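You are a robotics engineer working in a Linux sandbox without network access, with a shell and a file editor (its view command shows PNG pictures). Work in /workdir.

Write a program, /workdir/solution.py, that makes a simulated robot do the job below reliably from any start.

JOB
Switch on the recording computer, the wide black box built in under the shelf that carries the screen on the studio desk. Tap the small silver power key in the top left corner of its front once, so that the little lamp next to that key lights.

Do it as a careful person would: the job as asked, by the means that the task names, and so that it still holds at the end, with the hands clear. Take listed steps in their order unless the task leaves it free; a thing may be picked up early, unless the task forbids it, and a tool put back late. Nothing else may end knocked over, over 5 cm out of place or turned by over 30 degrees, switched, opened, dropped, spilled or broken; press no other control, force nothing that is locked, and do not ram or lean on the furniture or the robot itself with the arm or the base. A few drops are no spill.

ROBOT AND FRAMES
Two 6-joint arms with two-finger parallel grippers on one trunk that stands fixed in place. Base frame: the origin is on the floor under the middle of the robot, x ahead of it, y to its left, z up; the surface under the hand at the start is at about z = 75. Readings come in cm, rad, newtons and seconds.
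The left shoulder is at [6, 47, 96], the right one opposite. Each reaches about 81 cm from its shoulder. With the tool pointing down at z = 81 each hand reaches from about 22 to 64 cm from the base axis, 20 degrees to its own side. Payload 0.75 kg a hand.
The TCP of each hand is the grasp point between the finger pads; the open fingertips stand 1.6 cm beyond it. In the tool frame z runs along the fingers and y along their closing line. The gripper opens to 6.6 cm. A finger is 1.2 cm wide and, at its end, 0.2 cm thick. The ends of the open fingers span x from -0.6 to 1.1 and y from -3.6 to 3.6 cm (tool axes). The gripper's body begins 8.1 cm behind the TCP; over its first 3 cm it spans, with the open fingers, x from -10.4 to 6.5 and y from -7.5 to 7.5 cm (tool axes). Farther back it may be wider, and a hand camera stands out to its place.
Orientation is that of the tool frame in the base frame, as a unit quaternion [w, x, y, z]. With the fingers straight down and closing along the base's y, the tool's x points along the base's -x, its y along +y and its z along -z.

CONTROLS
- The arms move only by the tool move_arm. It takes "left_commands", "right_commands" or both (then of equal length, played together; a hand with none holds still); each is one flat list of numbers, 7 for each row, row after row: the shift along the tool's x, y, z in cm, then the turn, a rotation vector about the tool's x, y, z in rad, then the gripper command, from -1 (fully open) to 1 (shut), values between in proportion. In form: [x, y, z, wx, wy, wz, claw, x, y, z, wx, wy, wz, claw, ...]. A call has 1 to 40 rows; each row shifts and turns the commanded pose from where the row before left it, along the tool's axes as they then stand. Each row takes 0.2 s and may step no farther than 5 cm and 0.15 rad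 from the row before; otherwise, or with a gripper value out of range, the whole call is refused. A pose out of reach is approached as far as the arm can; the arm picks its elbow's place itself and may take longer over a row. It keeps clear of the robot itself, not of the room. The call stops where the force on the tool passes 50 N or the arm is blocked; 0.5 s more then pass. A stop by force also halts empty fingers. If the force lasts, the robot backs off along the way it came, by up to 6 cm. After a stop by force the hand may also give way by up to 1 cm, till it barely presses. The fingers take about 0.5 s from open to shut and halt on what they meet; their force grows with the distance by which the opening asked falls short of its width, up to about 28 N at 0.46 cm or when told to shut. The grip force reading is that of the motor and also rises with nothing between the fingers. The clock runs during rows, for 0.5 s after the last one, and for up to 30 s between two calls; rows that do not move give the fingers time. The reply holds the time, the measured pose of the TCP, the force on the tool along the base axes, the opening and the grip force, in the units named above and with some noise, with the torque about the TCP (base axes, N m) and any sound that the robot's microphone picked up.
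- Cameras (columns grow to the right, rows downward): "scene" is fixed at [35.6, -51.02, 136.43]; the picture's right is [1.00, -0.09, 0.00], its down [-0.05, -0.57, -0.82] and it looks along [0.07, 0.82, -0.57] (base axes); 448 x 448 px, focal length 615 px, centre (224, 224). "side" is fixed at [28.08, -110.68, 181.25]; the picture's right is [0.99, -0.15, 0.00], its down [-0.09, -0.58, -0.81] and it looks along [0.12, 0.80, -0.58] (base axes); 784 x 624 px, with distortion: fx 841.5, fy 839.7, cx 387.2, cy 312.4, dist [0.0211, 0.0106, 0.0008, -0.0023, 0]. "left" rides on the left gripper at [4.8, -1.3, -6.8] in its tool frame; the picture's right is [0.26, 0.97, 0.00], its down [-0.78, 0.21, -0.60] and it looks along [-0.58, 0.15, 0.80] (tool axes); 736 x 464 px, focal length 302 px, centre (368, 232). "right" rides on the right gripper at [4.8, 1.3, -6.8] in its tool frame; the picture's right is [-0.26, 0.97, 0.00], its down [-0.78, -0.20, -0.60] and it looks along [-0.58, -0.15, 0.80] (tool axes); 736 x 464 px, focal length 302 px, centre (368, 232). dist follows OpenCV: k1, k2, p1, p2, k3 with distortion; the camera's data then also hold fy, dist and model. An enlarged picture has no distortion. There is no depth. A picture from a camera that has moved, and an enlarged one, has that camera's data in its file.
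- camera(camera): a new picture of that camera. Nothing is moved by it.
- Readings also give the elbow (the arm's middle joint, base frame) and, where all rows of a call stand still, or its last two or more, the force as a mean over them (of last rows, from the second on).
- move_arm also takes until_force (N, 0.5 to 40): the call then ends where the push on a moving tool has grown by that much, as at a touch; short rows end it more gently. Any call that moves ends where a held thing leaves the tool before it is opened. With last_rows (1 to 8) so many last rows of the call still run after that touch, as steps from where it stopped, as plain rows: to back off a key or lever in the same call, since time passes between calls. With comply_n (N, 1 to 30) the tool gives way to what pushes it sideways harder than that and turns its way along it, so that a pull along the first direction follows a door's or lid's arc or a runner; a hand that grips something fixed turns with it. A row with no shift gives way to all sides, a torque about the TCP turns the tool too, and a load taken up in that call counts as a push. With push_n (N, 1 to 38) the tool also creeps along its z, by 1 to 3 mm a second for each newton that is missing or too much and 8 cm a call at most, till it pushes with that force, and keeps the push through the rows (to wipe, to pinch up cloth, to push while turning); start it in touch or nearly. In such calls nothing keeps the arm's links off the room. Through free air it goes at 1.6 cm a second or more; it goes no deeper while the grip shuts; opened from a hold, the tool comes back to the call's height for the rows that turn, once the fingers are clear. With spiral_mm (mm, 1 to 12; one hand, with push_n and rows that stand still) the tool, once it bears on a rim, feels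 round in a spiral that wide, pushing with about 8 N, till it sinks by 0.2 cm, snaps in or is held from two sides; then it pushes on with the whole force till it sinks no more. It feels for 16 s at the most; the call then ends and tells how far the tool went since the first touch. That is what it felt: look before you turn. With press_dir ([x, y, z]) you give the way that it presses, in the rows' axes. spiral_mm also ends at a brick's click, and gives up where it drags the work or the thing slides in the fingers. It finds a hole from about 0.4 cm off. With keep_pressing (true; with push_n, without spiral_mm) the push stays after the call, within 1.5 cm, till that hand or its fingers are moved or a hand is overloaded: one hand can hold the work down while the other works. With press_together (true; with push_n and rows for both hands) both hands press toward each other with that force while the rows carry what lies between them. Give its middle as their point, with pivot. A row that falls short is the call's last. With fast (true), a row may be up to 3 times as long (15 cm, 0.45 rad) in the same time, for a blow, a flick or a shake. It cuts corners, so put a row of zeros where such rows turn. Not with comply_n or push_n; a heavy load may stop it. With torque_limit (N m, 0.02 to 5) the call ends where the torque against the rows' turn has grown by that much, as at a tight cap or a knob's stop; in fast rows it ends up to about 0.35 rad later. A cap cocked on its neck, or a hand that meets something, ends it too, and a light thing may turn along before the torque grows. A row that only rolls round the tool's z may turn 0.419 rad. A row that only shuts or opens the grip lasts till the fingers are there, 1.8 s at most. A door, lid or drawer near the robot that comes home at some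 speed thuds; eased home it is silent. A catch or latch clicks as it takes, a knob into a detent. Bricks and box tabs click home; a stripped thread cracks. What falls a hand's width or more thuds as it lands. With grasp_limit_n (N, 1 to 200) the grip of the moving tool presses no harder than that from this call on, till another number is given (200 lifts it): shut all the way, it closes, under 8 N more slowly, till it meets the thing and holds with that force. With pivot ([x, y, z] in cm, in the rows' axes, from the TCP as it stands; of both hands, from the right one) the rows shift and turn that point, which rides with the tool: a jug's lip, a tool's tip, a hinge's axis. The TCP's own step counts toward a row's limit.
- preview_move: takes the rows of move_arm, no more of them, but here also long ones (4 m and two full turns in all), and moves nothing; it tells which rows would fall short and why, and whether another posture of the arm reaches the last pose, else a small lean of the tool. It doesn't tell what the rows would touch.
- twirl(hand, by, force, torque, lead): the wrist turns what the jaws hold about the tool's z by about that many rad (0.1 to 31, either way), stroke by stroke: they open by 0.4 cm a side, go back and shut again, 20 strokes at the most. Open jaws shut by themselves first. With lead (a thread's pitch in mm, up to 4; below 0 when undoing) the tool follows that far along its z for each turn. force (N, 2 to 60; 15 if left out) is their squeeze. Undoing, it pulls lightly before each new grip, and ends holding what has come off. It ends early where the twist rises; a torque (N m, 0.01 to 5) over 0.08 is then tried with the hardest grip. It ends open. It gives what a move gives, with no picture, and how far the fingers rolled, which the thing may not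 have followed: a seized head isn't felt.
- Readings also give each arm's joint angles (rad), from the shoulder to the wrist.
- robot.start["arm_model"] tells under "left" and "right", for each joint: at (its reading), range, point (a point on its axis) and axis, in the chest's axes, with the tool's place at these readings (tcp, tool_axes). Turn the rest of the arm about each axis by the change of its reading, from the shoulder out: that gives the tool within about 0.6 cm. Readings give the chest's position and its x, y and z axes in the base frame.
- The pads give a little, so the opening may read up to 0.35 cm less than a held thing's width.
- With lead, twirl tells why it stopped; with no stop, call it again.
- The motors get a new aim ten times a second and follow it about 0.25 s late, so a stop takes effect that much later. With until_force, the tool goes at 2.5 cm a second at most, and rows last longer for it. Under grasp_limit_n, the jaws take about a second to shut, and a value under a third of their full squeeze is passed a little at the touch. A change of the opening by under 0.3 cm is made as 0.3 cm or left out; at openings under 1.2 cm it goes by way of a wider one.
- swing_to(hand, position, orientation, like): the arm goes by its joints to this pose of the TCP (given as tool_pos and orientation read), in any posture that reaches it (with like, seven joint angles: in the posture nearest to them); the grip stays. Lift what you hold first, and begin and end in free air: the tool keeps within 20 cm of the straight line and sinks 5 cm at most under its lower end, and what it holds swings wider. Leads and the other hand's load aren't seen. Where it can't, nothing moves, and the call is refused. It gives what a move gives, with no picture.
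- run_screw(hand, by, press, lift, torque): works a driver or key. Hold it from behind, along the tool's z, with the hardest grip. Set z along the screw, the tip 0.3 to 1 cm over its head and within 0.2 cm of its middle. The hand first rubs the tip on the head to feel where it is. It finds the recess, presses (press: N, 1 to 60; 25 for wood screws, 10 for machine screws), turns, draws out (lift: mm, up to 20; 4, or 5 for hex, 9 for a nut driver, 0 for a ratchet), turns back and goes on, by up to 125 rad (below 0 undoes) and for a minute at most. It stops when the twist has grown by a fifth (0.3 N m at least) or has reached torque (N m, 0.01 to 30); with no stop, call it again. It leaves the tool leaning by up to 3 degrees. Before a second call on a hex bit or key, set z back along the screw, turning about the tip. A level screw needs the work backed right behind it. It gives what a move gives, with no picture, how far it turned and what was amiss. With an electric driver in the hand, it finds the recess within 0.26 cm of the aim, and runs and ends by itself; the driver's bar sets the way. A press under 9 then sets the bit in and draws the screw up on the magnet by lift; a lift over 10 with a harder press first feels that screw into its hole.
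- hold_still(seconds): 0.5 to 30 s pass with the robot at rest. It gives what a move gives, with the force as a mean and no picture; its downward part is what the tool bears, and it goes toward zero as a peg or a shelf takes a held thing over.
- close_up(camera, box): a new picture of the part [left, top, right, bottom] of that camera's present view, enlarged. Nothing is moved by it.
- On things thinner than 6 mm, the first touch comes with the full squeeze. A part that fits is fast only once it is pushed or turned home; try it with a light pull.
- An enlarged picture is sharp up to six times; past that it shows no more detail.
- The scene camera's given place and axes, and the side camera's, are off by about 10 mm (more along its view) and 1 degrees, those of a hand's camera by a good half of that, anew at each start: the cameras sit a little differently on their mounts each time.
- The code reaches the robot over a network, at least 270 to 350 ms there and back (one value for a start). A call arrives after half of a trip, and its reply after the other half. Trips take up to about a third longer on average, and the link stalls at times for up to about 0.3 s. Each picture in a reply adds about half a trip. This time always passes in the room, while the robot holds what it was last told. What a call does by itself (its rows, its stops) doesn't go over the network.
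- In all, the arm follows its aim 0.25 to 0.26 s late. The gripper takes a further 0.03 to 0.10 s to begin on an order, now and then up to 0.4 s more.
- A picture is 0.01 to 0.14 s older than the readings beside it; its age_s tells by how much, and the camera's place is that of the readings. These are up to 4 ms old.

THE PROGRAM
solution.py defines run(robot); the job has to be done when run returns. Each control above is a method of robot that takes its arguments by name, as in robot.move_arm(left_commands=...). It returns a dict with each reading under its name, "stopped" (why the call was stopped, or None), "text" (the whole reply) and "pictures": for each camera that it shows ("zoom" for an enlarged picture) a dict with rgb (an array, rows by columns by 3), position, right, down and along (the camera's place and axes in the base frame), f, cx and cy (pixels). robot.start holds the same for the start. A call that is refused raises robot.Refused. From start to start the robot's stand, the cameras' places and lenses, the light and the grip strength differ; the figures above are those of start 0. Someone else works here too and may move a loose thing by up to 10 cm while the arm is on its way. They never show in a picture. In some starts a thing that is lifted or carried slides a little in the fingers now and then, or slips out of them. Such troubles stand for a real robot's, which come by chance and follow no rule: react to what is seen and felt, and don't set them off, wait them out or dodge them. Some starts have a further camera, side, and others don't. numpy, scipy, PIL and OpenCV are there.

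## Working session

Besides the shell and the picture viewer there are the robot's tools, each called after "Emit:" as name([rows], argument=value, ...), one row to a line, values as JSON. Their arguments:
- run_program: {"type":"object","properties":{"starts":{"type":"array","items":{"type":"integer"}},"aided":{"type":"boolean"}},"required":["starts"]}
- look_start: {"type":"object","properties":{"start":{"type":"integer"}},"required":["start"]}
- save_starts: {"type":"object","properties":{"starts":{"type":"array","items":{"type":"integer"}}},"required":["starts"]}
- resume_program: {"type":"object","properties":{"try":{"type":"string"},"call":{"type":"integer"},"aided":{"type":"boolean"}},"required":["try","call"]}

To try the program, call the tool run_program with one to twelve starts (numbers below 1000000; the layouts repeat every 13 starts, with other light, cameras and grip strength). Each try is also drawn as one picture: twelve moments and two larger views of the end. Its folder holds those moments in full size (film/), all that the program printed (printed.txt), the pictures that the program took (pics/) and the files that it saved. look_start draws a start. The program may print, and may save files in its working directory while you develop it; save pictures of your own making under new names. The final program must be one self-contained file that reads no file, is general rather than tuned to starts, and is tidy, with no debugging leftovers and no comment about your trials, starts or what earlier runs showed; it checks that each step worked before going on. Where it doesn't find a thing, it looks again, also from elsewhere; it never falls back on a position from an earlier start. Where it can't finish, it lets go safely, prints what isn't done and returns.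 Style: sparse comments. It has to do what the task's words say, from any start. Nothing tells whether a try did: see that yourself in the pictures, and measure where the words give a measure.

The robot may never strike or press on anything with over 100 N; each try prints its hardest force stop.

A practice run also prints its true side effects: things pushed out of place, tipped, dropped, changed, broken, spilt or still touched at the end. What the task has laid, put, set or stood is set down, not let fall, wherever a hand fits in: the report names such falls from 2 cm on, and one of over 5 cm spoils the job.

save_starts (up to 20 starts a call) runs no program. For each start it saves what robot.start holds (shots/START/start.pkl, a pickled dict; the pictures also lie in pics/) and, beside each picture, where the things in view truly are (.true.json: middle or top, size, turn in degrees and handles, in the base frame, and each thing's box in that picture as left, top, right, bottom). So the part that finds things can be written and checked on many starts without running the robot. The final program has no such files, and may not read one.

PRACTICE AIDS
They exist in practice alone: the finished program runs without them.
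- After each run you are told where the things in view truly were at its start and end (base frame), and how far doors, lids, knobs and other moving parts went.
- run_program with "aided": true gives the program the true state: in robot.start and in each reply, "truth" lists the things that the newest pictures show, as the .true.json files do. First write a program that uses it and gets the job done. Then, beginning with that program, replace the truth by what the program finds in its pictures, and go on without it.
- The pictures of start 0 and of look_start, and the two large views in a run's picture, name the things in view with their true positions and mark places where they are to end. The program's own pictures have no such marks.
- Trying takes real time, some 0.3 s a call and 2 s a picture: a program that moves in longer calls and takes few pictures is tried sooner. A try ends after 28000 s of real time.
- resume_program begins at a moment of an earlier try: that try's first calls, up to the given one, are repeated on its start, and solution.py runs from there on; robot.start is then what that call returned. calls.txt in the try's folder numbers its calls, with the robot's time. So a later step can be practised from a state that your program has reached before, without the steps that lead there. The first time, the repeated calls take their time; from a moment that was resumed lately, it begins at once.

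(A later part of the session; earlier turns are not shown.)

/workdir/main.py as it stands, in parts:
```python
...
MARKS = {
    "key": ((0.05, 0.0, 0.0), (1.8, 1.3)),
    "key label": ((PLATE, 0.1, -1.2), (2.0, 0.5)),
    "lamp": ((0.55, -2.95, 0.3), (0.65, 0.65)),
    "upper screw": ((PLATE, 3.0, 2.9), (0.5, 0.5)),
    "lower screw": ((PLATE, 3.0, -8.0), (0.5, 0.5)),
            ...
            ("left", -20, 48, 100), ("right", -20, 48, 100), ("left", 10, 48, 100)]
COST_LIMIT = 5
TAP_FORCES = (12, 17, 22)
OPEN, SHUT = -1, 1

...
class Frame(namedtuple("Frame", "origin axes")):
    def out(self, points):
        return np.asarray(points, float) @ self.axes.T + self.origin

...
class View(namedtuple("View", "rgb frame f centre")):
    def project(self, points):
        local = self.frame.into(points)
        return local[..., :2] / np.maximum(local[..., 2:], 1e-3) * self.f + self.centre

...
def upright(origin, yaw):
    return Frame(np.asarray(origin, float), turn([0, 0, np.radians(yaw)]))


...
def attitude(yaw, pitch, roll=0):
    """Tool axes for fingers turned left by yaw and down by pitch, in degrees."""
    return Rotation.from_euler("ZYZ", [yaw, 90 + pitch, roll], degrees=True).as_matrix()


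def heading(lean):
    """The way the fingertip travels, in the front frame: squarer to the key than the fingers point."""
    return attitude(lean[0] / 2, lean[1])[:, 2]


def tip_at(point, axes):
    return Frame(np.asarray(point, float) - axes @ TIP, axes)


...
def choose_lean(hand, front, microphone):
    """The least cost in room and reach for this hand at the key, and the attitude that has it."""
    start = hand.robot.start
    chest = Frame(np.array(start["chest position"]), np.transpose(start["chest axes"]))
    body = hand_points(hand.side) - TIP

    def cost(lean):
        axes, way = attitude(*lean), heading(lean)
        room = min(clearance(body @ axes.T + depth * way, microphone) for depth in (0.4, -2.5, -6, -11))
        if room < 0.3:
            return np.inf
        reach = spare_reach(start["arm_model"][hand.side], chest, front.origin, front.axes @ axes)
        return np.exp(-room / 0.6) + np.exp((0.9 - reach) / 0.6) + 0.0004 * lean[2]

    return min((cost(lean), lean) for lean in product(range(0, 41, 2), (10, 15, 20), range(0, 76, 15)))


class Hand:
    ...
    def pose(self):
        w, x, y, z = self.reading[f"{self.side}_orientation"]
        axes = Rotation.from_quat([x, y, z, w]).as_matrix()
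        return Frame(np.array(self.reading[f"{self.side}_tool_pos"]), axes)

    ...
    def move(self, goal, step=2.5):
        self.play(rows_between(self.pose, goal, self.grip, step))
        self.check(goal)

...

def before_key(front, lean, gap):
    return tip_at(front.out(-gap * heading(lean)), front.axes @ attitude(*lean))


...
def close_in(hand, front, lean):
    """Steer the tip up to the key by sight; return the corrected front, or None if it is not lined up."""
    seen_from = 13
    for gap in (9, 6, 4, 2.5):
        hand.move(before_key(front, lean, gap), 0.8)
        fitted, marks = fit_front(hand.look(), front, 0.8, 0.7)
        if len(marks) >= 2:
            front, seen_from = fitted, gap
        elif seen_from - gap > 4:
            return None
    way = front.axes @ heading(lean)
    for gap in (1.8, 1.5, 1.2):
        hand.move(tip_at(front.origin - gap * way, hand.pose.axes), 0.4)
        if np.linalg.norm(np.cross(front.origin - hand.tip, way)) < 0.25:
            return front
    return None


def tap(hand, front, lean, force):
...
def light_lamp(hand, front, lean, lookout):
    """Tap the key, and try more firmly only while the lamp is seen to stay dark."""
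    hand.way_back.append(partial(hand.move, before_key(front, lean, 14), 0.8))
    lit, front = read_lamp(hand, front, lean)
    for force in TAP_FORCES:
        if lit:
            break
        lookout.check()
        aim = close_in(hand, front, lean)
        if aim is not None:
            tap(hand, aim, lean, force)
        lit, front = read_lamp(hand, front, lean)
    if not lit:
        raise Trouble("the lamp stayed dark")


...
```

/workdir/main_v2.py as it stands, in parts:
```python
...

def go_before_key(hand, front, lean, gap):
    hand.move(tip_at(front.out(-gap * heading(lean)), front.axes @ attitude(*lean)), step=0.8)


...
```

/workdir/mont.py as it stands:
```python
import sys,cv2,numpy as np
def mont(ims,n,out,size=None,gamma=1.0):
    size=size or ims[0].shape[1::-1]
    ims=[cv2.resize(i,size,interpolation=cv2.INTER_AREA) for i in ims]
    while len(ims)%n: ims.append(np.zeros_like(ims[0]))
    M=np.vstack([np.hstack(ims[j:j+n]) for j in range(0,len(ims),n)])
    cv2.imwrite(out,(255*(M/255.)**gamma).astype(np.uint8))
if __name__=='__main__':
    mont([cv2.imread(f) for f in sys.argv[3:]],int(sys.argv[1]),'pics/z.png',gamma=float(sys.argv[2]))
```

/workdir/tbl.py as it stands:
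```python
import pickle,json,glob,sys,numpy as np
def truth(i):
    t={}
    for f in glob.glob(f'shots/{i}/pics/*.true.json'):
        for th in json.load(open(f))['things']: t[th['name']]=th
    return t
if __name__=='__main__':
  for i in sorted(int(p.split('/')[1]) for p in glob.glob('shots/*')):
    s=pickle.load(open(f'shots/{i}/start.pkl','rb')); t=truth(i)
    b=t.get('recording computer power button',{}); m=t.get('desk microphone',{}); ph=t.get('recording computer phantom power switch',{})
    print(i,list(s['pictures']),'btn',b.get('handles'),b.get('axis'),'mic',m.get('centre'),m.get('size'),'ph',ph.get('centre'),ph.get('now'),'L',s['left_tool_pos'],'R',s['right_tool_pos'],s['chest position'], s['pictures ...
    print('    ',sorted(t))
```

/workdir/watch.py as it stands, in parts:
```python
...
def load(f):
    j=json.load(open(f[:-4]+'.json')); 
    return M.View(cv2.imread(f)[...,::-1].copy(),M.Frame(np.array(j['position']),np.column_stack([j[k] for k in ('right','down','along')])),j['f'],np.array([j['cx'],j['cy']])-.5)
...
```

View /workdir/pics/z.png

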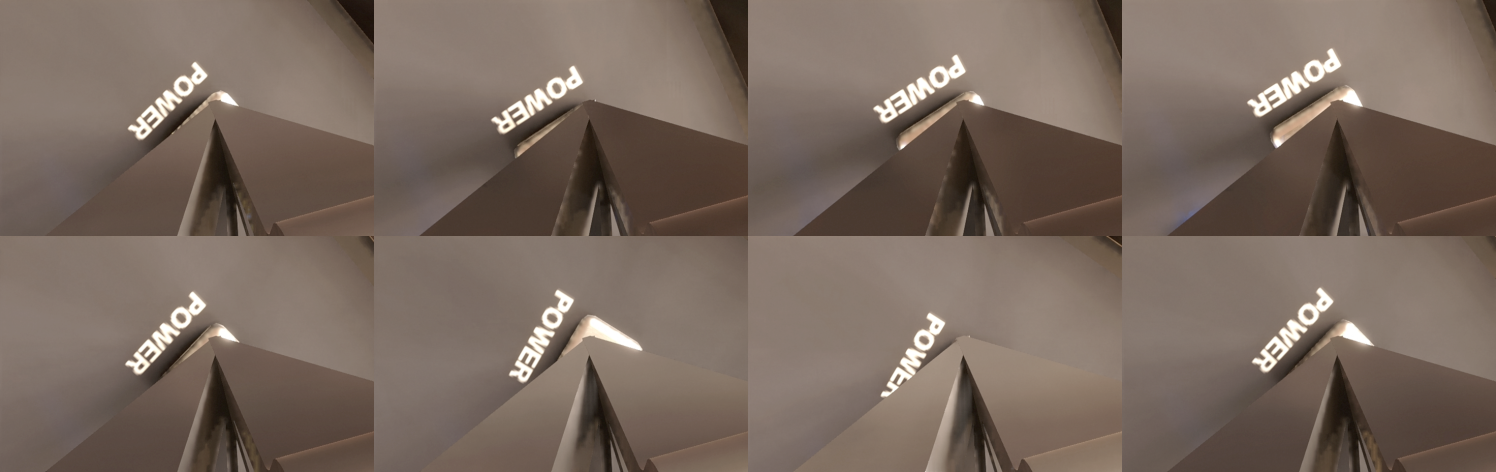

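```bash
cd /workdir && python - <<'EOF'
s=open('main.py').read()
def rep(a,b):
    global s
    assert a in s,a
    s=s.replace(a,b)
rep('''        return np.exp(-room / 0.6) + np.exp((0.9 - reach) / 0.6) + 0.0004 * lean[2]
''','''        slant = max(lean[0] - 16, 0) / 12
        return np.exp(-room / 0.6) + np.exp((0.9 - reach) / 0.6) + slant ** 2 + 0.0004 * lean[2]
''')
rep('The least cost in room and reach for this hand at the key, and the attitude that has it.','The least cost in room, reach and slant for this hand at the key, and the attitude that has it.')
rep('''def before_key(front, lean, gap):
    return tip_at(front.out(-gap * heading(lean)), front.axes @ attitude(*lean))
''','''def before_key(hand, front, lean, gap):
    return tip_at(front.out(AIM[hand.side] - gap * heading(lean)), front.axes @ attitude(*lean))
''')
rep('before_key(front,','before_key(hand, front,')
rep('''    way = front.axes @ heading(lean)
    for gap in (1.8, 1.5, 1.2):
        hand.move(tip_at(front.origin - gap * way, hand.pose.axes), 0.4)
        if np.linalg.norm(np.cross(front.origin - hand.tip, way)) < 0.25:
''','''    aim, way = front.out(AIM[hand.side]), front.axes @ heading(lean)
    for gap in (1.8, 1.5, 1.2):
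        hand.move(tip_at(aim - gap * way, hand.pose.axes), 0.4)
        if np.linalg.norm(np.cross(aim - hand.tip, way)) < 0.25:
''')
rep('''    way = front.axes @ heading(lean)
    deep = tip_at(front.origin + 1.2 * way, hand.pose.axes)
''','''    aim, way = front.out(AIM[hand.side]), front.axes @ heading(lean)
    deep = tip_at(aim + 1.3 * way, hand.pose.axes)
''')
rep('''        aim = close_in(hand, front, lean)
        if aim is not None:
            tap(hand, aim, lean, force)
''','''        lined_up = close_in(hand, front, lean)
        if lined_up is not None:
            tap(hand, lined_up, lean, force)
''')
rep('''COST_LIMIT = 5
TAP_FORCES = (12, 17, 22)
''','''# Under load the tip slides away from its own shoulder, so it meets the key a little off the middle.
AIM = {"right": np.array([0, -0.3, 0.1]), "left": np.array([0, 0.1, 0.05])}
TAP_FORCES = (15, 19, 23)
COST_LIMIT = 4
''')
open('main.py','w').write(s)
EOF
python - <<'EOF'
import glob,pickle,numpy as np,main as M,types
from tbl import truth
from multiprocessing import Pool
np.set_printoptions(precision=1,suppress=True,linewidth=200)
def tf(i):
    b=truth(i%13)['recording computer power button'];n=b['axis'];return np.array(b['handles'][0]),np.degrees(np.arctan2(n[1],n[0]))
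E=[];E2={'left':[],'right':[]}
for d in sorted(glob.glob('runs/00[4678]_start*')):
    log=pickle.load(open(d+'/log.pkl','rb')); k,y=tf(int(d.split('start')[1]))
    fs=[M.Frame(*r[0]) for n,a,r in log if n=='fit_front']
    E.append(np.r_[fs[0].origin-k,fs[0].yaw-y])
    if len(fs)>4: E2['left' if 'swing left' in open(d+'/log.txt').read() else 'right'].append(np.r_[fs[1].origin-k,fs[1].yaw-y,fs[5].origin-fs[1].origin])
E=np.array(E);print(len(E),E.mean(0),E.std(0),abs(E).max(0))
for k,v in E2.items(): print(k,len(v),np.mean(v,0),np.std(v,0))
s=pickle.load(open('shots/0/start.pkl','rb'))
def job(a):
    i,e=a;k,y=tf(i)
    return [M.choose_lean(types.SimpleNamespace(robot=types.SimpleNamespace(start=s),side=h),M.upright(k+e[:3],y+e[3]),np.array([-9.3,7.2]))[0] for h in ('right','left')]
for i in (0,4):
    R=np.array([job((i,e)) for e in E]); print(i);print(np.minimum(R.T,99))
EOF
```

```text
26 [0.5 0.1 0.1 0.6] [1.  1.4 1.  1.8] [1.9 2.4 1.9 4.4]
left 9 [ 0.4 -0.6  0.  -2.9 -0.2  0.2  0.1] [0.5 0.4 0.9 1.1 0.2 0.1 0.5]
right 16 [ 0.1  0.5 -0.3  0.7 -0.  -0.3  0.2] [0.4 1.6 1.2 2.3 0.3 0.4 0.6]
0
[[0.3 0.2 0.2 0.1 0.2 0.1 0.3 0.1 0.2 0.2 0.1 0.2 0.1 0.4 0.1 0.1 0.1 0.1 0.1 0.1 0.4 0.3 0.2 0.1 0.1 0.1]
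 [1.  1.3 3.8 0.9 0.3 0.8 1.1 0.7 1.3 0.2 0.2 0.3 0.9 0.6 0.8 0.8 3.  0.7 2.3 6.1 0.7 1.  0.5 7.7 1.8 1.2]]
4
[[4.5 4.2 3.7 0.9 3.  2.2 4.7 2.6 4.3 3.5 1.8 2.9 2.7 6.6 1.1 3.1 1.3 2.4 2.  2.  5.6 5.3 3.  1.8 1.3 1. ]
 [0.4 0.5 1.  0.4 0.1 0.3 0.5 0.3 0.5 0.1 0.1 0.2 0.4 0.3 0.3 0.3 0.9 0.3 0.8 1.2 0.3 0.4 0.2 1.4 0.7 0.5]]
```

```bash
cd /workdir && cat main.py dev.py > solution.py && python -c "import solution"
```

```text
(no output)
```

Emit:
run_program(starts=[95,108,121,39,45,28,49,46])

```text
start 95: the program ran to its end; ended at 58 s after 32 calls; force stops 0; side effects: none; picture: runs/011_start95/film.png
truly, at the start (base frame, cm): recording computer power button middle [63.5, 4.5, 84.8], slid to -0.0 (shut 0.0, open 0.3); desk microphone middle [54.6, 12.6, 89.2], turned -4.0 degrees; escape key middle [30.0, -28.6, 76.7], slid to -0.0 (shut 0.0, open 0.3); recording computer gain knob middle [61.8, -11.5, 80.5], turned to -0.0 degrees (shut 0.0, open 270.0); trackball middle [47.3, -33.5, 77.4], turned -24.0 degrees; recording computer monitor knob middle [61.3, -18.9, 80.5], turned to 135.0 degrees (shut 0.0, open 270.0); recording computer phantom power switch middle [61.7, -3.4, 79.8], turned to -0.0 degrees (shut 0.0, open 50.0); microphone lead middle [58.6, 0.5, 75.7]; space bar middle [29.7, -39.6, 76.7], slid to -0.0 (shut 0.0, open 0.3); recording computer phones knob middle [60.8, -26.4, 80.5], turned to 135.0 degrees (shut 0.0, open 270.0); computer keyboard middle [34.3, -47.7, 76.2], turned -92.0 degrees
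truly, at the end (base frame, cm): recording computer power button middle [63.5, 4.5, 84.8], slid to -0.0 (shut 0.0, open 0.3); escape key middle [30.0, -28.6, 76.7], slid to -0.0 (shut 0.0, open 0.3); space bar middle [29.7, -39.6, 76.7], slid to -0.0 (shut 0.0, open 0.3); desk microphone middle [54.6, 12.6, 89.2], turned -4.0 degrees; trackball middle [47.3, -33.5, 77.4], turned -24.0 degrees; computer keyboard middle [34.3, -47.7, 76.2], turned -92.0 degrees; microphone lead middle [58.6, 0.5, 75.7]; enter key middle [29.3, -52.6, 76.7], slid to -0.0 (shut 0.0, open 0.3); recording computer phantom power switch middle [61.7, -3.4, 79.8], turned to -0.0 degrees (shut 0.0, open 50.0); recording computer gain knob middle [61.8, -11.5, 80.5], turned to -0.0 degrees (shut 0.0, open 270.0); desk mat middle [37.9, -55.7, 75.4], turned -2.0 degrees; recording computer monitor knob middle [61.3, -18.9, 80.5], turned to 135.0 degrees (shut 0.0, open 270.0); recording computer phones knob middle [60.8, -26.4, 80.5], turned to 135.0 degrees (shut 0.0, open 270.0); headphone amplifier left knob middle [61.4, -55.5, 78.5], turned to 0.0 degrees (shut 0.0, open 270.0)
truly, parts that move: recording computer power button slides from 0 (shut) to 3 (open) mm: -0 at the start, -0 to -0 on the way, -0 at the end; escape key slides from 0 (shut) to 3 (open) mm: -0 at the start, -0 to -0 on the way, -0 at the end; recording computer gain knob turns from 0 (shut) to 270 (open) degrees: -0 at the start, -0 to -0 on the way, -0 at the end; recording computer monitor knob turns from 0 (shut) to 270 (open) degrees: 135 at the start, 135 to 135 on the way, 135 at the end; recording computer phantom power switch turns from 0 (shut) to 50 (open) degrees: -0 at the start, -0 to -0 on the way, -0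 at the end; space bar slides from 0 (shut) to 3 (open) mm: -0 at the start, -0 to -0 on the way, -0 at the end; recording computer phones knob turns from 0 (shut) to 270 (open) degrees: 135 at the start, 135 to 135 on the way, 135 at the end; headphone amplifier left knob turns from 0 (shut) to 270 (open) degrees: 0 at the start, 0 to 0 on the way, 0 at the end
The recording computer is on.

start 108: the program ran to its end; ended at 99 s after 56 calls; force stops 0; side effects: none; picture: runs/011_start108/film.png
truly, at the start (base frame, cm): recording computer power button middle [63.5, 4.5, 84.8], slid to -0.0 (shut 0.0, open 0.3); desk microphone middle [54.6, 12.6, 89.2], turned -4.0 degrees; escape key middle [30.0, -28.6, 76.7], slid to -0.0 (shut 0.0, open 0.3); microphone lead middle [58.6, 0.5, 75.7]; trackball middle [47.3, -33.5, 77.4], turned -24.0 degrees; recording computer phantom power switch middle [61.7, -3.4, 79.8], turned to -0.0 degrees (shut 0.0, open 50.0); recording computer gain knob middle [61.8, -11.5, 80.5], turned to 0.0 degrees (shut 0.0, open 270.0); recording computer monitor knob middle [61.3, -18.9, 80.5], turned to 135.0 degrees (shut 0.0, open 270.0); space bar middle [29.7, -39.6, 76.7], slid to -0.0 (shut 0.0, open 0.3); recording computer phones knob middle [60.8, -26.4, 80.5], turned to 135.0 degrees (shut 0.0, open 270.0)
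truly, at the end (base frame, cm): recording computer power button middle [63.5, 4.5, 84.8], slid to -0.0 (shut 0.0, open 0.3); escape key middle [30.0, -28.6, 76.7], slid to -0.0 (shut 0.0, open 0.3); desk microphone middle [54.6, 12.6, 89.2], turned -4.0 degrees; space bar middle [29.7, -39.6, 76.7], slid to -0.0 (shut 0.0, open 0.3); trackball middle [47.3, -33.5, 77.4], turned -24.0 degrees; computer keyboard middle [34.3, -47.7, 76.2], turned -92.0 degrees; microphone lead middle [58.6, 0.5, 75.7]; recording computer phantom power switch middle [61.7, -3.4, 79.8], turned to -0.0 degrees (shut 0.0, open 50.0); enter key middle [29.3, -52.6, 76.7], slid to -0.0 (shut 0.0, open 0.3); recording computer gain knob middle [61.8, -11.5, 80.5], turned to 0.0 degrees (shut 0.0, open 270.0); recording computer monitor knob middle [61.3, -18.9, 80.5], turned to 135.0 degrees (shut 0.0, open 270.0); desk mat middle [37.9, -55.7, 75.4], turned -2.0 degrees; recording computer phones knob middle [60.8, -26.4, 80.5], turned to 135.0 degrees (shut 0.0, open 270.0)
truly, parts that move: recording computer power button slides from 0 (shut) to 3 (open) mm: -0 at the start, -0 to -0 on the way, -0 at the end; escape key slides from 0 (shut) to 3 (open) mm: -0 at the start, -0 to -0 on the way, -0 at the end; recording computer phantom power switch turns from 0 (shut) to 50 (open) degrees: -0 at the start, -0 to -0 on the way, -0 at the end; recording computer gain knob turns from 0 (shut) to 270 (open) degrees: 0 at the start, 0 to 0 on the way, 0 at the end; recording computer monitor knob turns from 0 (shut) to 270 (open) degrees: 135 at the start, 135 to 135 on the way, 135 at the end; space bar slides from 0 (shut) to 3 (open) mm: -0 at the start, -0 to -0 on the way, -0 at the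 end; recording computer phones knob turns from 0 (shut) to 270 (open) degrees: 135 at the start, 135 to 135 on the way, 135 at the end; enter key slides from 0 (shut) to 3 (open) mm: -0 at the start, -0 to -0 on the way, -0 at the end
Broke off: the computer's front was not found from close by.
Broke off: the key is out of the right hand's reach.
Broke off: the computer's front was not found from close by.
Not done: the computer's lamp was not seen to light.

start 121: the program ran to its end; ended at 56 s after 32 calls; force stops 0; side effects: none; picture: runs/011_start121/film.png
truly, at the start (base frame, cm): recording computer power button middle [63.5, 4.5, 84.8], slid to -0.0 (shut 0.0, open 0.3); desk microphone middle [54.6, 12.6, 89.2], turned -4.0 degrees; escape key middle [30.0, -28.6, 76.7], slid to -0.0 (shut 0.0, open 0.3); recording computer gain knob middle [61.8, -11.5, 80.5], turned to -0.0 degrees (shut 0.0, open 270.0); recording computer phantom power switch middle [61.7, -3.4, 79.8], turned to -0.0 degrees (shut 0.0, open 50.0); recording computer monitor knob middle [61.3, -18.9, 80.5], turned to 135.0 degrees (shut 0.0, open 270.0); microphone lead middle [58.6, 0.5, 75.7]; trackball middle [47.3, -33.5, 77.4], turned -24.0 degrees; recording computer phones knob middle [60.8, -26.4, 80.5], turned to 135.0 degrees (shut 0.0, open 270.0); space bar middle [29.7, -39.6, 76.7], slid to -0.0 (shut 0.0, open 0.3)
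truly, at the end (base frame, cm): recording computer power button middle [63.5, 4.5, 84.8], slid to -0.0 (shut 0.0, open 0.3); desk microphone middle [54.6, 12.6, 89.2], turned -4.0 degrees; escape key middle [30.0, -28.6, 76.7], slid to -0.0 (shut 0.0, open 0.3); space bar middle [29.7, -39.6, 76.7], slid to -0.0 (shut 0.0, open 0.3); trackball middle [47.3, -33.5, 77.4], turned -24.0 degrees; computer keyboard middle [34.3, -47.7, 76.2], turned -92.0 degrees; microphone lead middle [58.6, 0.5, 75.7]; recording computer phantom power switch middle [61.7, -3.4, 79.8], turned to -0.0 degrees (shut 0.0, open 50.0); recording computer gain knob middle [61.8, -11.5, 80.5], turned to -0.0 degrees (shut 0.0, open 270.0); enter key middle [29.3, -52.6, 76.7], slid to -0.0 (shut 0.0, open 0.3); recording computer monitor knob middle [61.3, -18.9, 80.5], turned to 135.0 degrees (shut 0.0, open 270.0); desk mat middle [37.9, -55.7, 75.4], turned -2.0 degrees; recording computer phones knob middle [60.8, -26.4, 80.5], turned to 135.0 degrees (shut 0.0, open 270.0); headphone amplifier left knob middle [61.4, -55.5, 78.5], turned to 0.0 degrees (shut 0.0, open 270.0)
truly, parts that move: recording computer power button slides from 0 (shut) to 3 (open) mm: -0 at the start, -0 to -0 on the way, -0 at the end; escape key slides from 0 (shut) to 3 (open) mm: -0 at the start, -0 to -0 on the way, -0 at the end; recording computer gain knob turns from 0 (shut) to 270 (open) degrees: -0 at the start, -0 to -0 on the way, -0 at the end; recording computer phantom power switch turns from 0 (shut) to 50 (open) degrees: -0 at the start, -0 to -0 on the way, -0 at the end; recording computer monitor knob turns from 0 (shut) to 270 (open) degrees: 135 at the start, 135 to 135 on the way, 135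 at the end; recording computer phones knob turns from 0 (shut) to 270 (open) degrees: 135 at the start, 135 to 135 on the way, 135 at the end; space bar slides from 0 (shut) to 3 (open) mm: -0 at the start, -0 to -0 on the way, -0 at the end; enter key slides from 0 (shut) to 3 (open) mm: -0 at the start, -0 to -0 on the way, -0 at the end
The recording computer is on.

start 39: the program ran to its end; ended at 57 s after 32 calls; force stops 0; side effects: none; picture: runs/011_start39/film.png
truly, at the start (base frame, cm): recording computer power button middle [60.9, 3.0, 84.5], slid to -0.0 (shut 0.0, open 0.3); desk microphone middle [51.1, 10.0, 88.9], turned 3.0 degrees; escape key middle [31.5, -33.8, 76.4], slid to -0.0 (shut 0.0, open 0.3); microphone lead middle [56.5, -1.5, 75.4]; recording computer phantom power switch middle [60.0, -5.0, 79.5], turned to -0.0 degrees (shut 0.0, open 50.0); recording computer gain knob middle [61.1, -13.0, 80.2], turned to 0.0 degrees (shut 0.0, open 270.0); recording computer monitor knob middle [61.5, -20.5, 80.2], turned to 135.0 degrees (shut 0.0, open 270.0); trackball middle [49.3, -36.7, 77.1], turned -17.0 degrees
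truly, at the end (base frame, cm): recording computer power button middle [60.9, 3.0, 84.5], slid to -0.0 (shut 0.0, open 0.3); desk microphone middle [51.1, 10.0, 88.9], turned 3.0 degrees; microphone lead middle [56.5, -1.5, 75.4]; recording computer phantom power switch middle [60.0, -5.0, 79.5], turned to -0.0 degrees (shut 0.0, open 50.0); escape key middle [31.5, -33.8, 76.4], slid to -0.0 (shut 0.0, open 0.3); recording computer gain knob middle [61.1, -13.0, 80.2], turned to 0.0 degrees (shut 0.0, open 270.0); recording computer monitor knob middle [61.5, -20.5, 80.2], turned to 135.0 degrees (shut 0.0, open 270.0); trackball middle [49.3, -36.7, 77.1], turned -17.0 degrees; recording computer phones knob middle [61.8, -28.0, 80.2], turned to 135.0 degrees (shut 0.0, open 270.0)
truly, parts that move: recording computer power button slides from 0 (shut) to 3 (open) mm: -0 at the start, -0 to -0 on the way, -0 at the end; escape key slides from 0 (shut) to 3 (open) mm: -0 at the start, -0 to -0 on the way, -0 at the end; recording computer phantom power switch turns from 0 (shut) to 50 (open) degrees: -0 at the start, -0 to -0 on the way, -0 at the end; recording computer gain knob turns from 0 (shut) to 270 (open) degrees: 0 at the start, 0 to 0 on the way, 0 at the end; recording computer monitor knob turns from 0 (shut) to 270 (open) degrees: 135 at the start, 135 to 135 on the way, 135 at the end; recording computer phones knob turns from 0 (shut) to 270 (open) degrees: 135 at the start, 135 to 135 on the way, 135 at the end; space bar slides from 0 (shut) to 3 (open) mm: -0 at the start, -0 to -0 on the way, -0 at the end
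The recording computer is on.

start 45: the program ran to its end; ended at 54 s after 32 calls; force stops 0; side effects: none; picture: runs/011_start45/film.png
truly, at the start (base frame, cm): recording computer power button middle [61.6, 0.5, 84.7], slid to -0.0 (shut 0.0, open 0.3); desk microphone middle [52.2, 8.1, 89.2], turned -1.0 degrees; escape key middle [29.9, -34.3, 76.6], slid to -0.0 (shut 0.0, open 0.3); recording computer gain knob middle [60.7, -15.5, 80.4], turned to -0.0 degrees (shut 0.0, open 270.0); recording computer monitor knob middle [60.6, -23.0, 80.4], turned to 135.0 degrees (shut 0.0, open 270.0); recording computer phantom power switch middle [60.2, -7.5, 79.8], turned to -0.0 degrees (shut 0.0, open 50.0); trackball middle [47.4, -38.3, 77.4], turned -21.0 degrees; microphone lead middle [56.9, -3.7, 75.7]; recording computer phones knob middle [60.5, -30.5, 80.4], turned to 135.0 degrees (shut 0.0, open 270.0); space bar middle [30.2, -45.3, 76.6], slid to -0.0 (shut 0.0, open 0.3)
truly, at the end (base frame, cm): recording computer power button middle [61.6, 0.5, 84.7], slid to -0.0 (shut 0.0, open 0.3); desk microphone middle [52.2, 8.1, 89.2], turned -1.0 degrees; microphone lead middle [56.9, -3.7, 75.7]; recording computer phantom power switch middle [60.2, -7.5, 79.8], turned to -0.0 degrees (shut 0.0, open 50.0); recording computer gain knob middle [60.7, -15.5, 80.4], turned to -0.0 degrees (shut 0.0, open 270.0); escape key middle [29.9, -34.3, 76.6], slid to -0.0 (shut 0.0, open 0.3); recording computer monitor knob middle [60.6, -23.0, 80.4], turned to 135.0 degrees (shut 0.0, open 270.0); trackball middle [47.4, -38.3, 77.4], turned -21.0 degrees; recording computer phones knob middle [60.5, -30.5, 80.4], turned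 to 135.0 degrees (shut 0.0, open 270.0); space bar middle [30.2, -45.3, 76.6], slid to -0.0 (shut 0.0, open 0.3)
truly, parts that move: recording computer power button slides from 0 (shut) to 3 (open) mm: -0 at the start, -0 to -0 on the way, -0 at the end; escape key slides from 0 (shut) to 3 (open) mm: -0 at the start, -0 to -0 on the way, -0 at the end; recording computer gain knob turns from 0 (shut) to 270 (open) degrees: -0 at the start, -0 to -0 on the way, -0 at the end; recording computer monitor knob turns from 0 (shut) to 270 (open) degrees: 135 at the start, 135 to 135 on the way, 135 at the end; recording computer phantom power switch turns from 0 (shut) to 50 (open) degrees: -0 at the start, -0 to -0 on the way, -0 at the end; recording computer phones knob turns from 0 (shut) to 270 (open) degrees: 135 at the start, 135 to 135 on the way, 135 at the end; space bar slides from 0 (shut) to 3 (open) mm: -0 at the start, -0 to -0 on the way, -0 at the end
The recording computer is on.

start 28: the program ran to its end; ended at 54 s after 32 calls; force stops 0; side effects: none; picture: runs/011_start28/film.png
truly, at the start (base frame, cm): recording computer power button middle [64.0, -36.4, 85.4], slid to -0.0 (shut 0.0, open 0.3); desk microphone middle [55.3, -28.1, 89.8], turned -5.0 degrees; recording computer phantom power switch middle [62.0, -44.3, 80.4], turned to -0.0 degrees (shut 0.0, open 50.0); microphone lead middle [59.0, -40.2, 76.3]; recording computer gain knob middle [62.0, -52.3, 81.1], turned to -0.0 degrees (shut 0.0, open 270.0); recording computer monitor knob middle [61.3, -59.8, 81.1], turned to 135.0 degrees (shut 0.0, open 270.0); escape key middle [29.9, -68.8, 77.3], slid to -0.0 (shut 0.0, open 0.3); trackball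 middle [47.0, -74.1, 78.0], turned -25.0 degrees
truly, at the end (base frame, cm): recording computer power button middle [64.0, -36.4, 85.4], slid to -0.0 (shut 0.0, open 0.3); desk microphone middle [55.3, -28.1, 89.8], turned -5.0 degrees; microphone lead middle [59.0, -40.2, 76.3]; recording computer phantom power switch middle [62.0, -44.3, 80.4], turned to -0.0 degrees (shut 0.0, open 50.0); escape key middle [29.9, -68.8, 77.3], slid to -0.0 (shut 0.0, open 0.3); recording computer gain knob middle [62.0, -52.3, 81.1], turned to -0.0 degrees (shut 0.0, open 270.0); trackball middle [47.0, -74.1, 78.0], turned -25.0 degrees; space bar middle [29.3, -79.7, 77.3], slid to -0.0 (shut 0.0, open 0.3)
truly, parts that move: recording computer power button slides from 0 (shut) to 3 (open) mm: -0 at the start, -0 to -0 on the way, -0 at the end; recording computer phantom power switch turns from 0 (shut) to 50 (open) degrees: -0 at the start, -0 to -0 on the way, -0 at the end; recording computer gain knob turns from 0 (shut) to 270 (open) degrees: -0 at the start, -0 to -0 on the way, -0 at the end; recording computer monitor knob turns from 0 (shut) to 270 (open) degrees: 135 at the start, 135 to 135 on the way, 135 at the end; escape key slides from 0 (shut) to 3 (open) mm: -0 at the start, -0 to -0 on the way, -0 at the end; recording computer phones knob turns from 0 (shut) to 270 (open) degrees: 135 at the start, 135 to 135 on the way, 135 at the end; space bar slides from 0 (shut) to 3 (open) mm: -0 at the start, -0 to -0 on the way, -0 at the end
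The recording computer is on.

start 49: the program ran to its end; ended at 59 s after 32 calls; force stops 0; side effects: none; picture: runs/011_start49/film.png
truly, at the start (base frame, cm): recording computer power button middle [58.7, 0.5, 85.3], slid to -0.0 (shut 0.0, open 0.3); desk microphone middle [49.3, 8.0, 89.7], turned 0.0 degrees; escape key middle [27.5, -34.7, 77.2], slid to -0.0 (shut 0.0, open 0.3); recording computer gain knob middle [58.1, -15.5, 81.0], turned to -0.0 degrees (shut 0.0, open 270.0); recording computer monitor knob middle [58.1, -23.0, 81.0], turned to 135.0 degrees (shut 0.0, open 270.0); recording computer phantom power switch middle [57.4, -7.5, 80.3], turned to -0.0 degrees (shut 0.0, open 50.0); trackball middle [45.1, -38.5, 77.9], turned -20.0 degrees; recording computer phones knob middle [58.1, -30.5, 81.0], turned to 135.0 degrees (shut 0.0, open 270.0); microphone lead middle [54.1, -3.8, 76.2]; space bar middle [27.9, -45.7, 77.2], slid to -0.0 (shut 0.0, open 0.3); wide screen middle [72.5, -32.0, 113.3], turned -90.0 degrees
truly, at the end (base frame, cm): recording computer power button middle [58.7, 0.5, 85.3], slid to -0.0 (shut 0.0, open 0.3); desk microphone middle [49.3, 8.0, 89.7], turned 0.0 degrees; microphone lead middle [54.1, -3.8, 76.2]; recording computer phantom power switch middle [57.4, -7.5, 80.3], turned to -0.0 degrees (shut 0.0, open 50.0); escape key middle [27.5, -34.7, 77.2], slid to -0.0 (shut 0.0, open 0.3); recording computer gain knob middle [58.1, -15.5, 81.0], turned to -0.0 degrees (shut 0.0, open 270.0); recording computer monitor knob middle [58.1, -23.0, 81.0], turned to 135.0 degrees (shut 0.0, open 270.0); trackball middle [45.1, -38.5, 77.9], turned -20.0 degrees; recording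 computer phones knob middle [58.1, -30.5, 81.0], turned to 135.0 degrees (shut 0.0, open 270.0)
truly, parts that move: recording computer power button slides from 0 (shut) to 3 (open) mm: -0 at the start, -0 to -0 on the way, -0 at the end; escape key slides from 0 (shut) to 3 (open) mm: -0 at the start, -0 to -0 on the way, -0 at the end; recording computer gain knob turns from 0 (shut) to 270 (open) degrees: -0 at the start, -0 to -0 on the way, -0 at the end; recording computer monitor knob turns from 0 (shut) to 270 (open) degrees: 135 at the start, 135 to 135 on the way, 135 at the end; recording computer phantom power switch turns from 0 (shut) to 50 (open) degrees: -0 at the start, -0 to -0 on the way, -0 at the end; recording computer phones knob turns from 0 (shut) to 270 (open) degrees: 135 at the start, 135 to 135 on the way, 135 at the end; space bar slides from 0 (shut) to 3 (open) mm: -0 at the start, -0 to -0 on the way, -0 at the end
The recording computer is on.

start 46: the program ran to its end; ended at 57 s after 32 calls; force stops 0; side effects: none; picture: runs/011_start46/film.png
truly, at the start (base frame, cm): recording computer power button middle [59.8, 9.2, 84.3], slid to -0.0 (shut 0.0, open 0.3); desk microphone middle [50.0, 16.3, 88.8], turned 2.0 degrees; escape key middle [29.9, -27.2, 76.2], slid to -0.0 (shut 0.0, open 0.3); microphone lead middle [55.3, 4.7, 75.3]; recording computer phantom power switch middle [58.8, 1.1, 79.4], turned to -0.0 degrees (shut 0.0, open 50.0); recording computer gain knob middle [59.7, -6.8, 80.0], turned to -0.0 degrees (shut 0.0, open 270.0); recording computer monitor knob middle [60.0, -14.3, 80.0], turned to 135.0 degrees (shut 0.0, open 270.0); trackball middle [47.6, -30.3, 77.0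], turned -18.0 degrees; recording computer phones knob middle [60.3, -21.8, 80.0], turned to 135.0 degrees (shut 0.0, open 270.0)
truly, at the end (base frame, cm): recording computer power button middle [59.8, 9.2, 84.3], slid to -0.0 (shut 0.0, open 0.3); escape key middle [29.9, -27.2, 76.2], slid to -0.0 (shut 0.0, open 0.3); desk microphone middle [50.0, 16.3, 88.8], turned 2.0 degrees; space bar middle [30.7, -38.2, 76.2], slid to -0.0 (shut 0.0, open 0.3); trackball middle [47.6, -30.3, 77.0], turned -18.0 degrees; computer keyboard middle [36.2, -45.8, 75.7], turned -86.0 degrees; microphone lead middle [55.3, 4.7, 75.3]; enter key middle [31.7, -51.1, 76.2], slid to -0.0 (shut 0.0, open 0.3); recording computer phantom power switch middle [58.8, 1.1, 79.4], turned to -0.0 degrees (shut 0.0, open 50.0); recording computer gain knob middle [59.7, -6.8, 80.0], turned to -0.0 degrees (shut 0.0, open 270.0); desk mat middle [40.6, -53.4, 75.0], turned 4.0 degrees; recording computer phones knob middle [60.3, -21.8, 80.0], turned to 135.0 degrees (shut 0.0, open 270.0); recording computer monitor knob middle [60.0, -14.3, 80.0], turned to 135.0 degrees (shut 0.0, open 270.0)
truly, parts that move: recording computer power button slides from 0 (shut) to 3 (open) mm: -0 at the start, -0 to -0 on the way, -0 at the end; escape key slides from 0 (shut) to 3 (open) mm: -0 at the start, -0 to -0 on the way, -0 at the end; recording computer phantom power switch turns from 0 (shut) to 50 (open) degrees: -0 at the start, -0 to -0 on the way, -0 at the end; recording computer gain knob turns from 0 (shut) to 270 (open) degrees: -0 at the start, -0 to -0 on the way, -0 at the end; recording computer monitor knob turns from 0 (shut) to 270 (open) degrees: 135 at the start, 135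 to 135 on the way, 135 at the end; recording computer phones knob turns from 0 (shut) to 270 (open) degrees: 135 at the start, 135 to 135 on the way, 135 at the end; space bar slides from 0 (shut) to 3 (open) mm: -0 at the start, -0 to -0 on the way, -0 at the end; enter key slides from 0 (shut) to 3 (open) mm: -0 at the start, -0 to -0 on the way, -0 at the end
The recording computer is on.
```

```bash
cd /workdir && python summ.py 011
```

```text
011_start28 ('right', (0.05, (16, 10, 45))) 0.8s mount [0.84] marks [8, 8, 7, 6, 6, 5, 4, 7] [('[-1.7  -0.52  0.47]', "] None ['a touch in row 19;  25', 'heard: click']")]
       [0.01] | [0.72] | The recording computer is on.
011_start39 ('right', (0.18, (18, 20, 60))) 0.7s mount [0.88] marks [9, 7, 6, 4, 4, 4, 2, 7] [('[-1.66 -0.54  0.79]', "] None ['a touch in row 20;  25', 'heard: click']")]
       [0.02] | [0.77] | The recording computer is on.
011_start45 ('right', (0.08, (18, 15, 45))) 0.8s mount [0.91] marks [11, 7, 7, 6, 5, 3, 3, 6] [('[-1.78 -0.53  0.58]', "] None ['a touch in row 20;  26', 'heard: click']")]
       [0.02] | [0.81] | The recording computer is on.
011_start46 ('left', (0.06, (12, 15, 75))) 0.7s mount [0.93] marks [11, 10, 6, 3, 3, 2, 2, 6] [('[-1.73 -0.09  0.51]', "] None ['a touch in row 18;  25', 'heard: click']")]
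       [0.] | [0.67] | The recording computer is on.
011_start49 ('right', (0.04, (16, 10, 45))) 0.7s mount [0.82] marks [11, 8, 6, 6, 5, 4, 2, 5] [('[-1.68 -0.61  0.38]', "] None ['a touch in row 20;  25', 'heard: click']")]
       [0.02] | [0.68] | The recording computer is on.
011_start95 ('left', (0.33, (2, 10, 60))) 0.7s mount [0.92] marks [10, 7, 10, 10, 10, 8, 7, 10] [('[-1.73  0.11  0.43]', "] None ['a touch in row 18;  25', 'heard: click']")]
       [0.01] | [0.7] | The recording computer is on.
011_start108 ('left', (0.96, (0, 20, 75))) 0.7s mount [0.86, 0.88, 0.85] marks [10, 3, 3, 3, 11, 8, 7, 3, 3, 4] []
        | ront was not found from close by.
Broke off: the key is out of the right hand's reach.
Broke off: the computer's front was not found from close by.
Not done: the computer's lamp was not seen to light.
011_start121 ('left', (0.33, (2, 10, 60))) 0.8s mount [0.89] marks [11, 7, 8, 8, 7, 6, 6, 7] [('[-1.81  0.19  0.44]', "] None ['a touch in row 18;  26', 'heard: click']")]
       [0.05] | [0.74] | The recording computer is on.
```

View /workdir/pics/z.png

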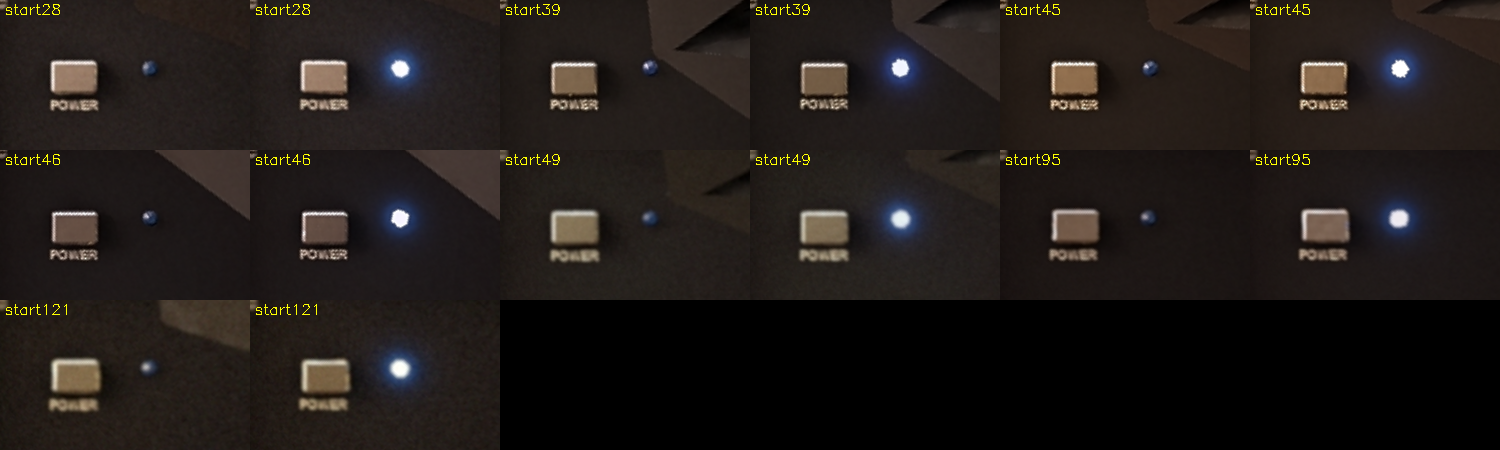

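```bash
cd /workdir && grep -v "^    move\|find_mic\|search" runs/011_start108/log.txt | sed 's/np.float..//; s/  */ /g' | cut -c1-150; cat > ov.py <<'EOF'
import sys,pickle,cv2,numpy as np,main as M
from mont import mont
def V(v): return M.View(v[0],M.Frame(*v[1]),v[2],v[3])
log=[(a,r) for n,a,r in pickle.load(open(f'runs/{sys.argv[1]}/log.pkl','rb')) if n=='fit_front']
ims=[]
for i in map(int,sys.argv[2:]):
    a,r=log[i];v=V(a[0]);im=(255*(v.rgb[...,::-1]/255.)**.7).astype(np.uint8).copy()
    for n,(p,_) in M.MARKS.items():
        cv2.drawMarker(im,tuple(int(x) for x in np.clip(v.project(M.Frame(*a[1]).out(p)),-99,2000)),(0,0,255),0,7)
    for n,p in r[1].items(): cv2.circle(im,tuple(int(x) for x in p),9,(0,255,0))
    ims.append(im)
mont(ims,2,'pics/z.png')
EOF
python ov.py 011_start108 1 2 3 9
```

```text
fit_front key [63.64 2.93 83.87] d [ 2.1 0.01 -1.23] rot [-1.77 0.05 -4.59] tip [-27.17 -19.08 13.63] x.xxxxxxxxx 0.2s
choose_lean ('right', ((1.478527131043593), (26, 20, 30))) 0.7s
choose_lean ('left', ((0.8720992489763925), (2, 20, 75))) 0.7s
fit_mount [ 3.86 -0.91 -6.34] 0.86 0.4s
 swing left 23.0 tip [-18.04 -4.85 4.45] F [3.3, -7.9, -0.6] [ 1.18 0.79 0. 1.35 -1.42 1.02 0.68] None []
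fit_front key [63.19 4.41 84.26] d [-0.45 1.48 0.39] rot [-1. 0.7 -4.42] tip [-17.54 -6.17 3.89] ..x..xx.... 0.2s
fit_front key [63.19 4.27 84.08] d [-0.45 1.34 0.21] rot [-1.16 -0.11 -4.42] tip [-18.62 -10.31 6.18] .....xxx... 0.2s
fit_front key [62.98 4.24 84.35] d [-0.67 1.31 0.48] rot [-0.82 0.66 -4.14] tip [-20.16 -6.3 5.1 ] ..x..xx.... 0.2s
 swing left 31.4 tip [-28.69 -7.9 7.07] F [-14.1, 25.3, -5.5] [ 1.06 0.79 0. 0.77 -0.04 1.56 0.96] None []
fit_front key [62.6 3.85 82.76] d [ 1.37 -0.33 -0.54] rot [-1.39 1.1 -3.95] tip [-25.63 -38.29 14.64] xxxxxxxxxxx 0.2s
choose_lean ('right', ((1.787554470630184), (28, 20, 30))) 0.7s
choose_lean ('left', ((0.5871464052096629), (4, 20, 75))) 0.7s
fit_mount [ 4.21 0.81 -6.3 ] 0.88 0.3s
 swing right 58.2 tip [-18.12 -5.37 2.76] F [8.8, 12.5, -9.4] [ 1.09 0.65 0. 1.72 1.21 -0.66 -0.3 ] None []
fit_front key [63.7 5.31 83.66] d [1.1 1.46 0.9 ] rot [-0.73 0.76 -1.99] tip [-19.32 -6.2 2. ] xx.xxxxxx.. 0.2s
choose_lean ('right', ((4.181858474087563), (34, 20, 30))) 0.7s
 swing right 64.5 tip [-30.16 -7.79 5.12] F [-11.7, -20.4, -2.6] [ 1.04 0.69 0. 1.03 -0.03 1.43 1.11] None []
fit_front key [64.37 2.72 84.13] d [ 2.28 0.09 -1.27] rot [-2.24 1.13 -4.73] tip [-28.98 -6.75 12.07] ..x.xxxxxx. 0.2s
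choose_lean ('right', ((1.771253963404598), (28, 20, 30))) 0.7s
choose_lean ('left', ((0.960423447299638), (0, 20, 75))) 0.7s
fit_mount [ 3.87 -0.89 -6.33] 0.85 0.4s
 swing left 90.3 tip [-18.16 -4.6 2.36] F [8.2, -18.4, -8.9] [ 1.16 0.8 0. 1.37 -1.45 0.96 0.68] None []
fit_front key [63.12 4.45 84.26] d [-1.25 1.73 0.12] rot [-1.01 0.54 -4.48] tip [-16.77 -6.09 2.49] ..x..xx.... 0.2s
fit_front key [63.02 4.19 84.27] d [-1.35 1.47 0.14] rot [-0.53 0.54 -4. ] tip [-17.84 -10.24 7.97] ......xxx.. 0.2s
fit_front key [62.64 4.22 84.47] d [-1.72 1.5 0.33] rot [ 0.66 -3.8 -4.07] tip [-18.79 -6.11 6.81] ..x..xx...x 0.2s
 swing left 98.9 tip [-27.18 -7.6 8.69] F [-14.3, 24.8, -4.8] [ 1.06 0.82 0. 0.73 -0.04 1.58 0.96] None []
```

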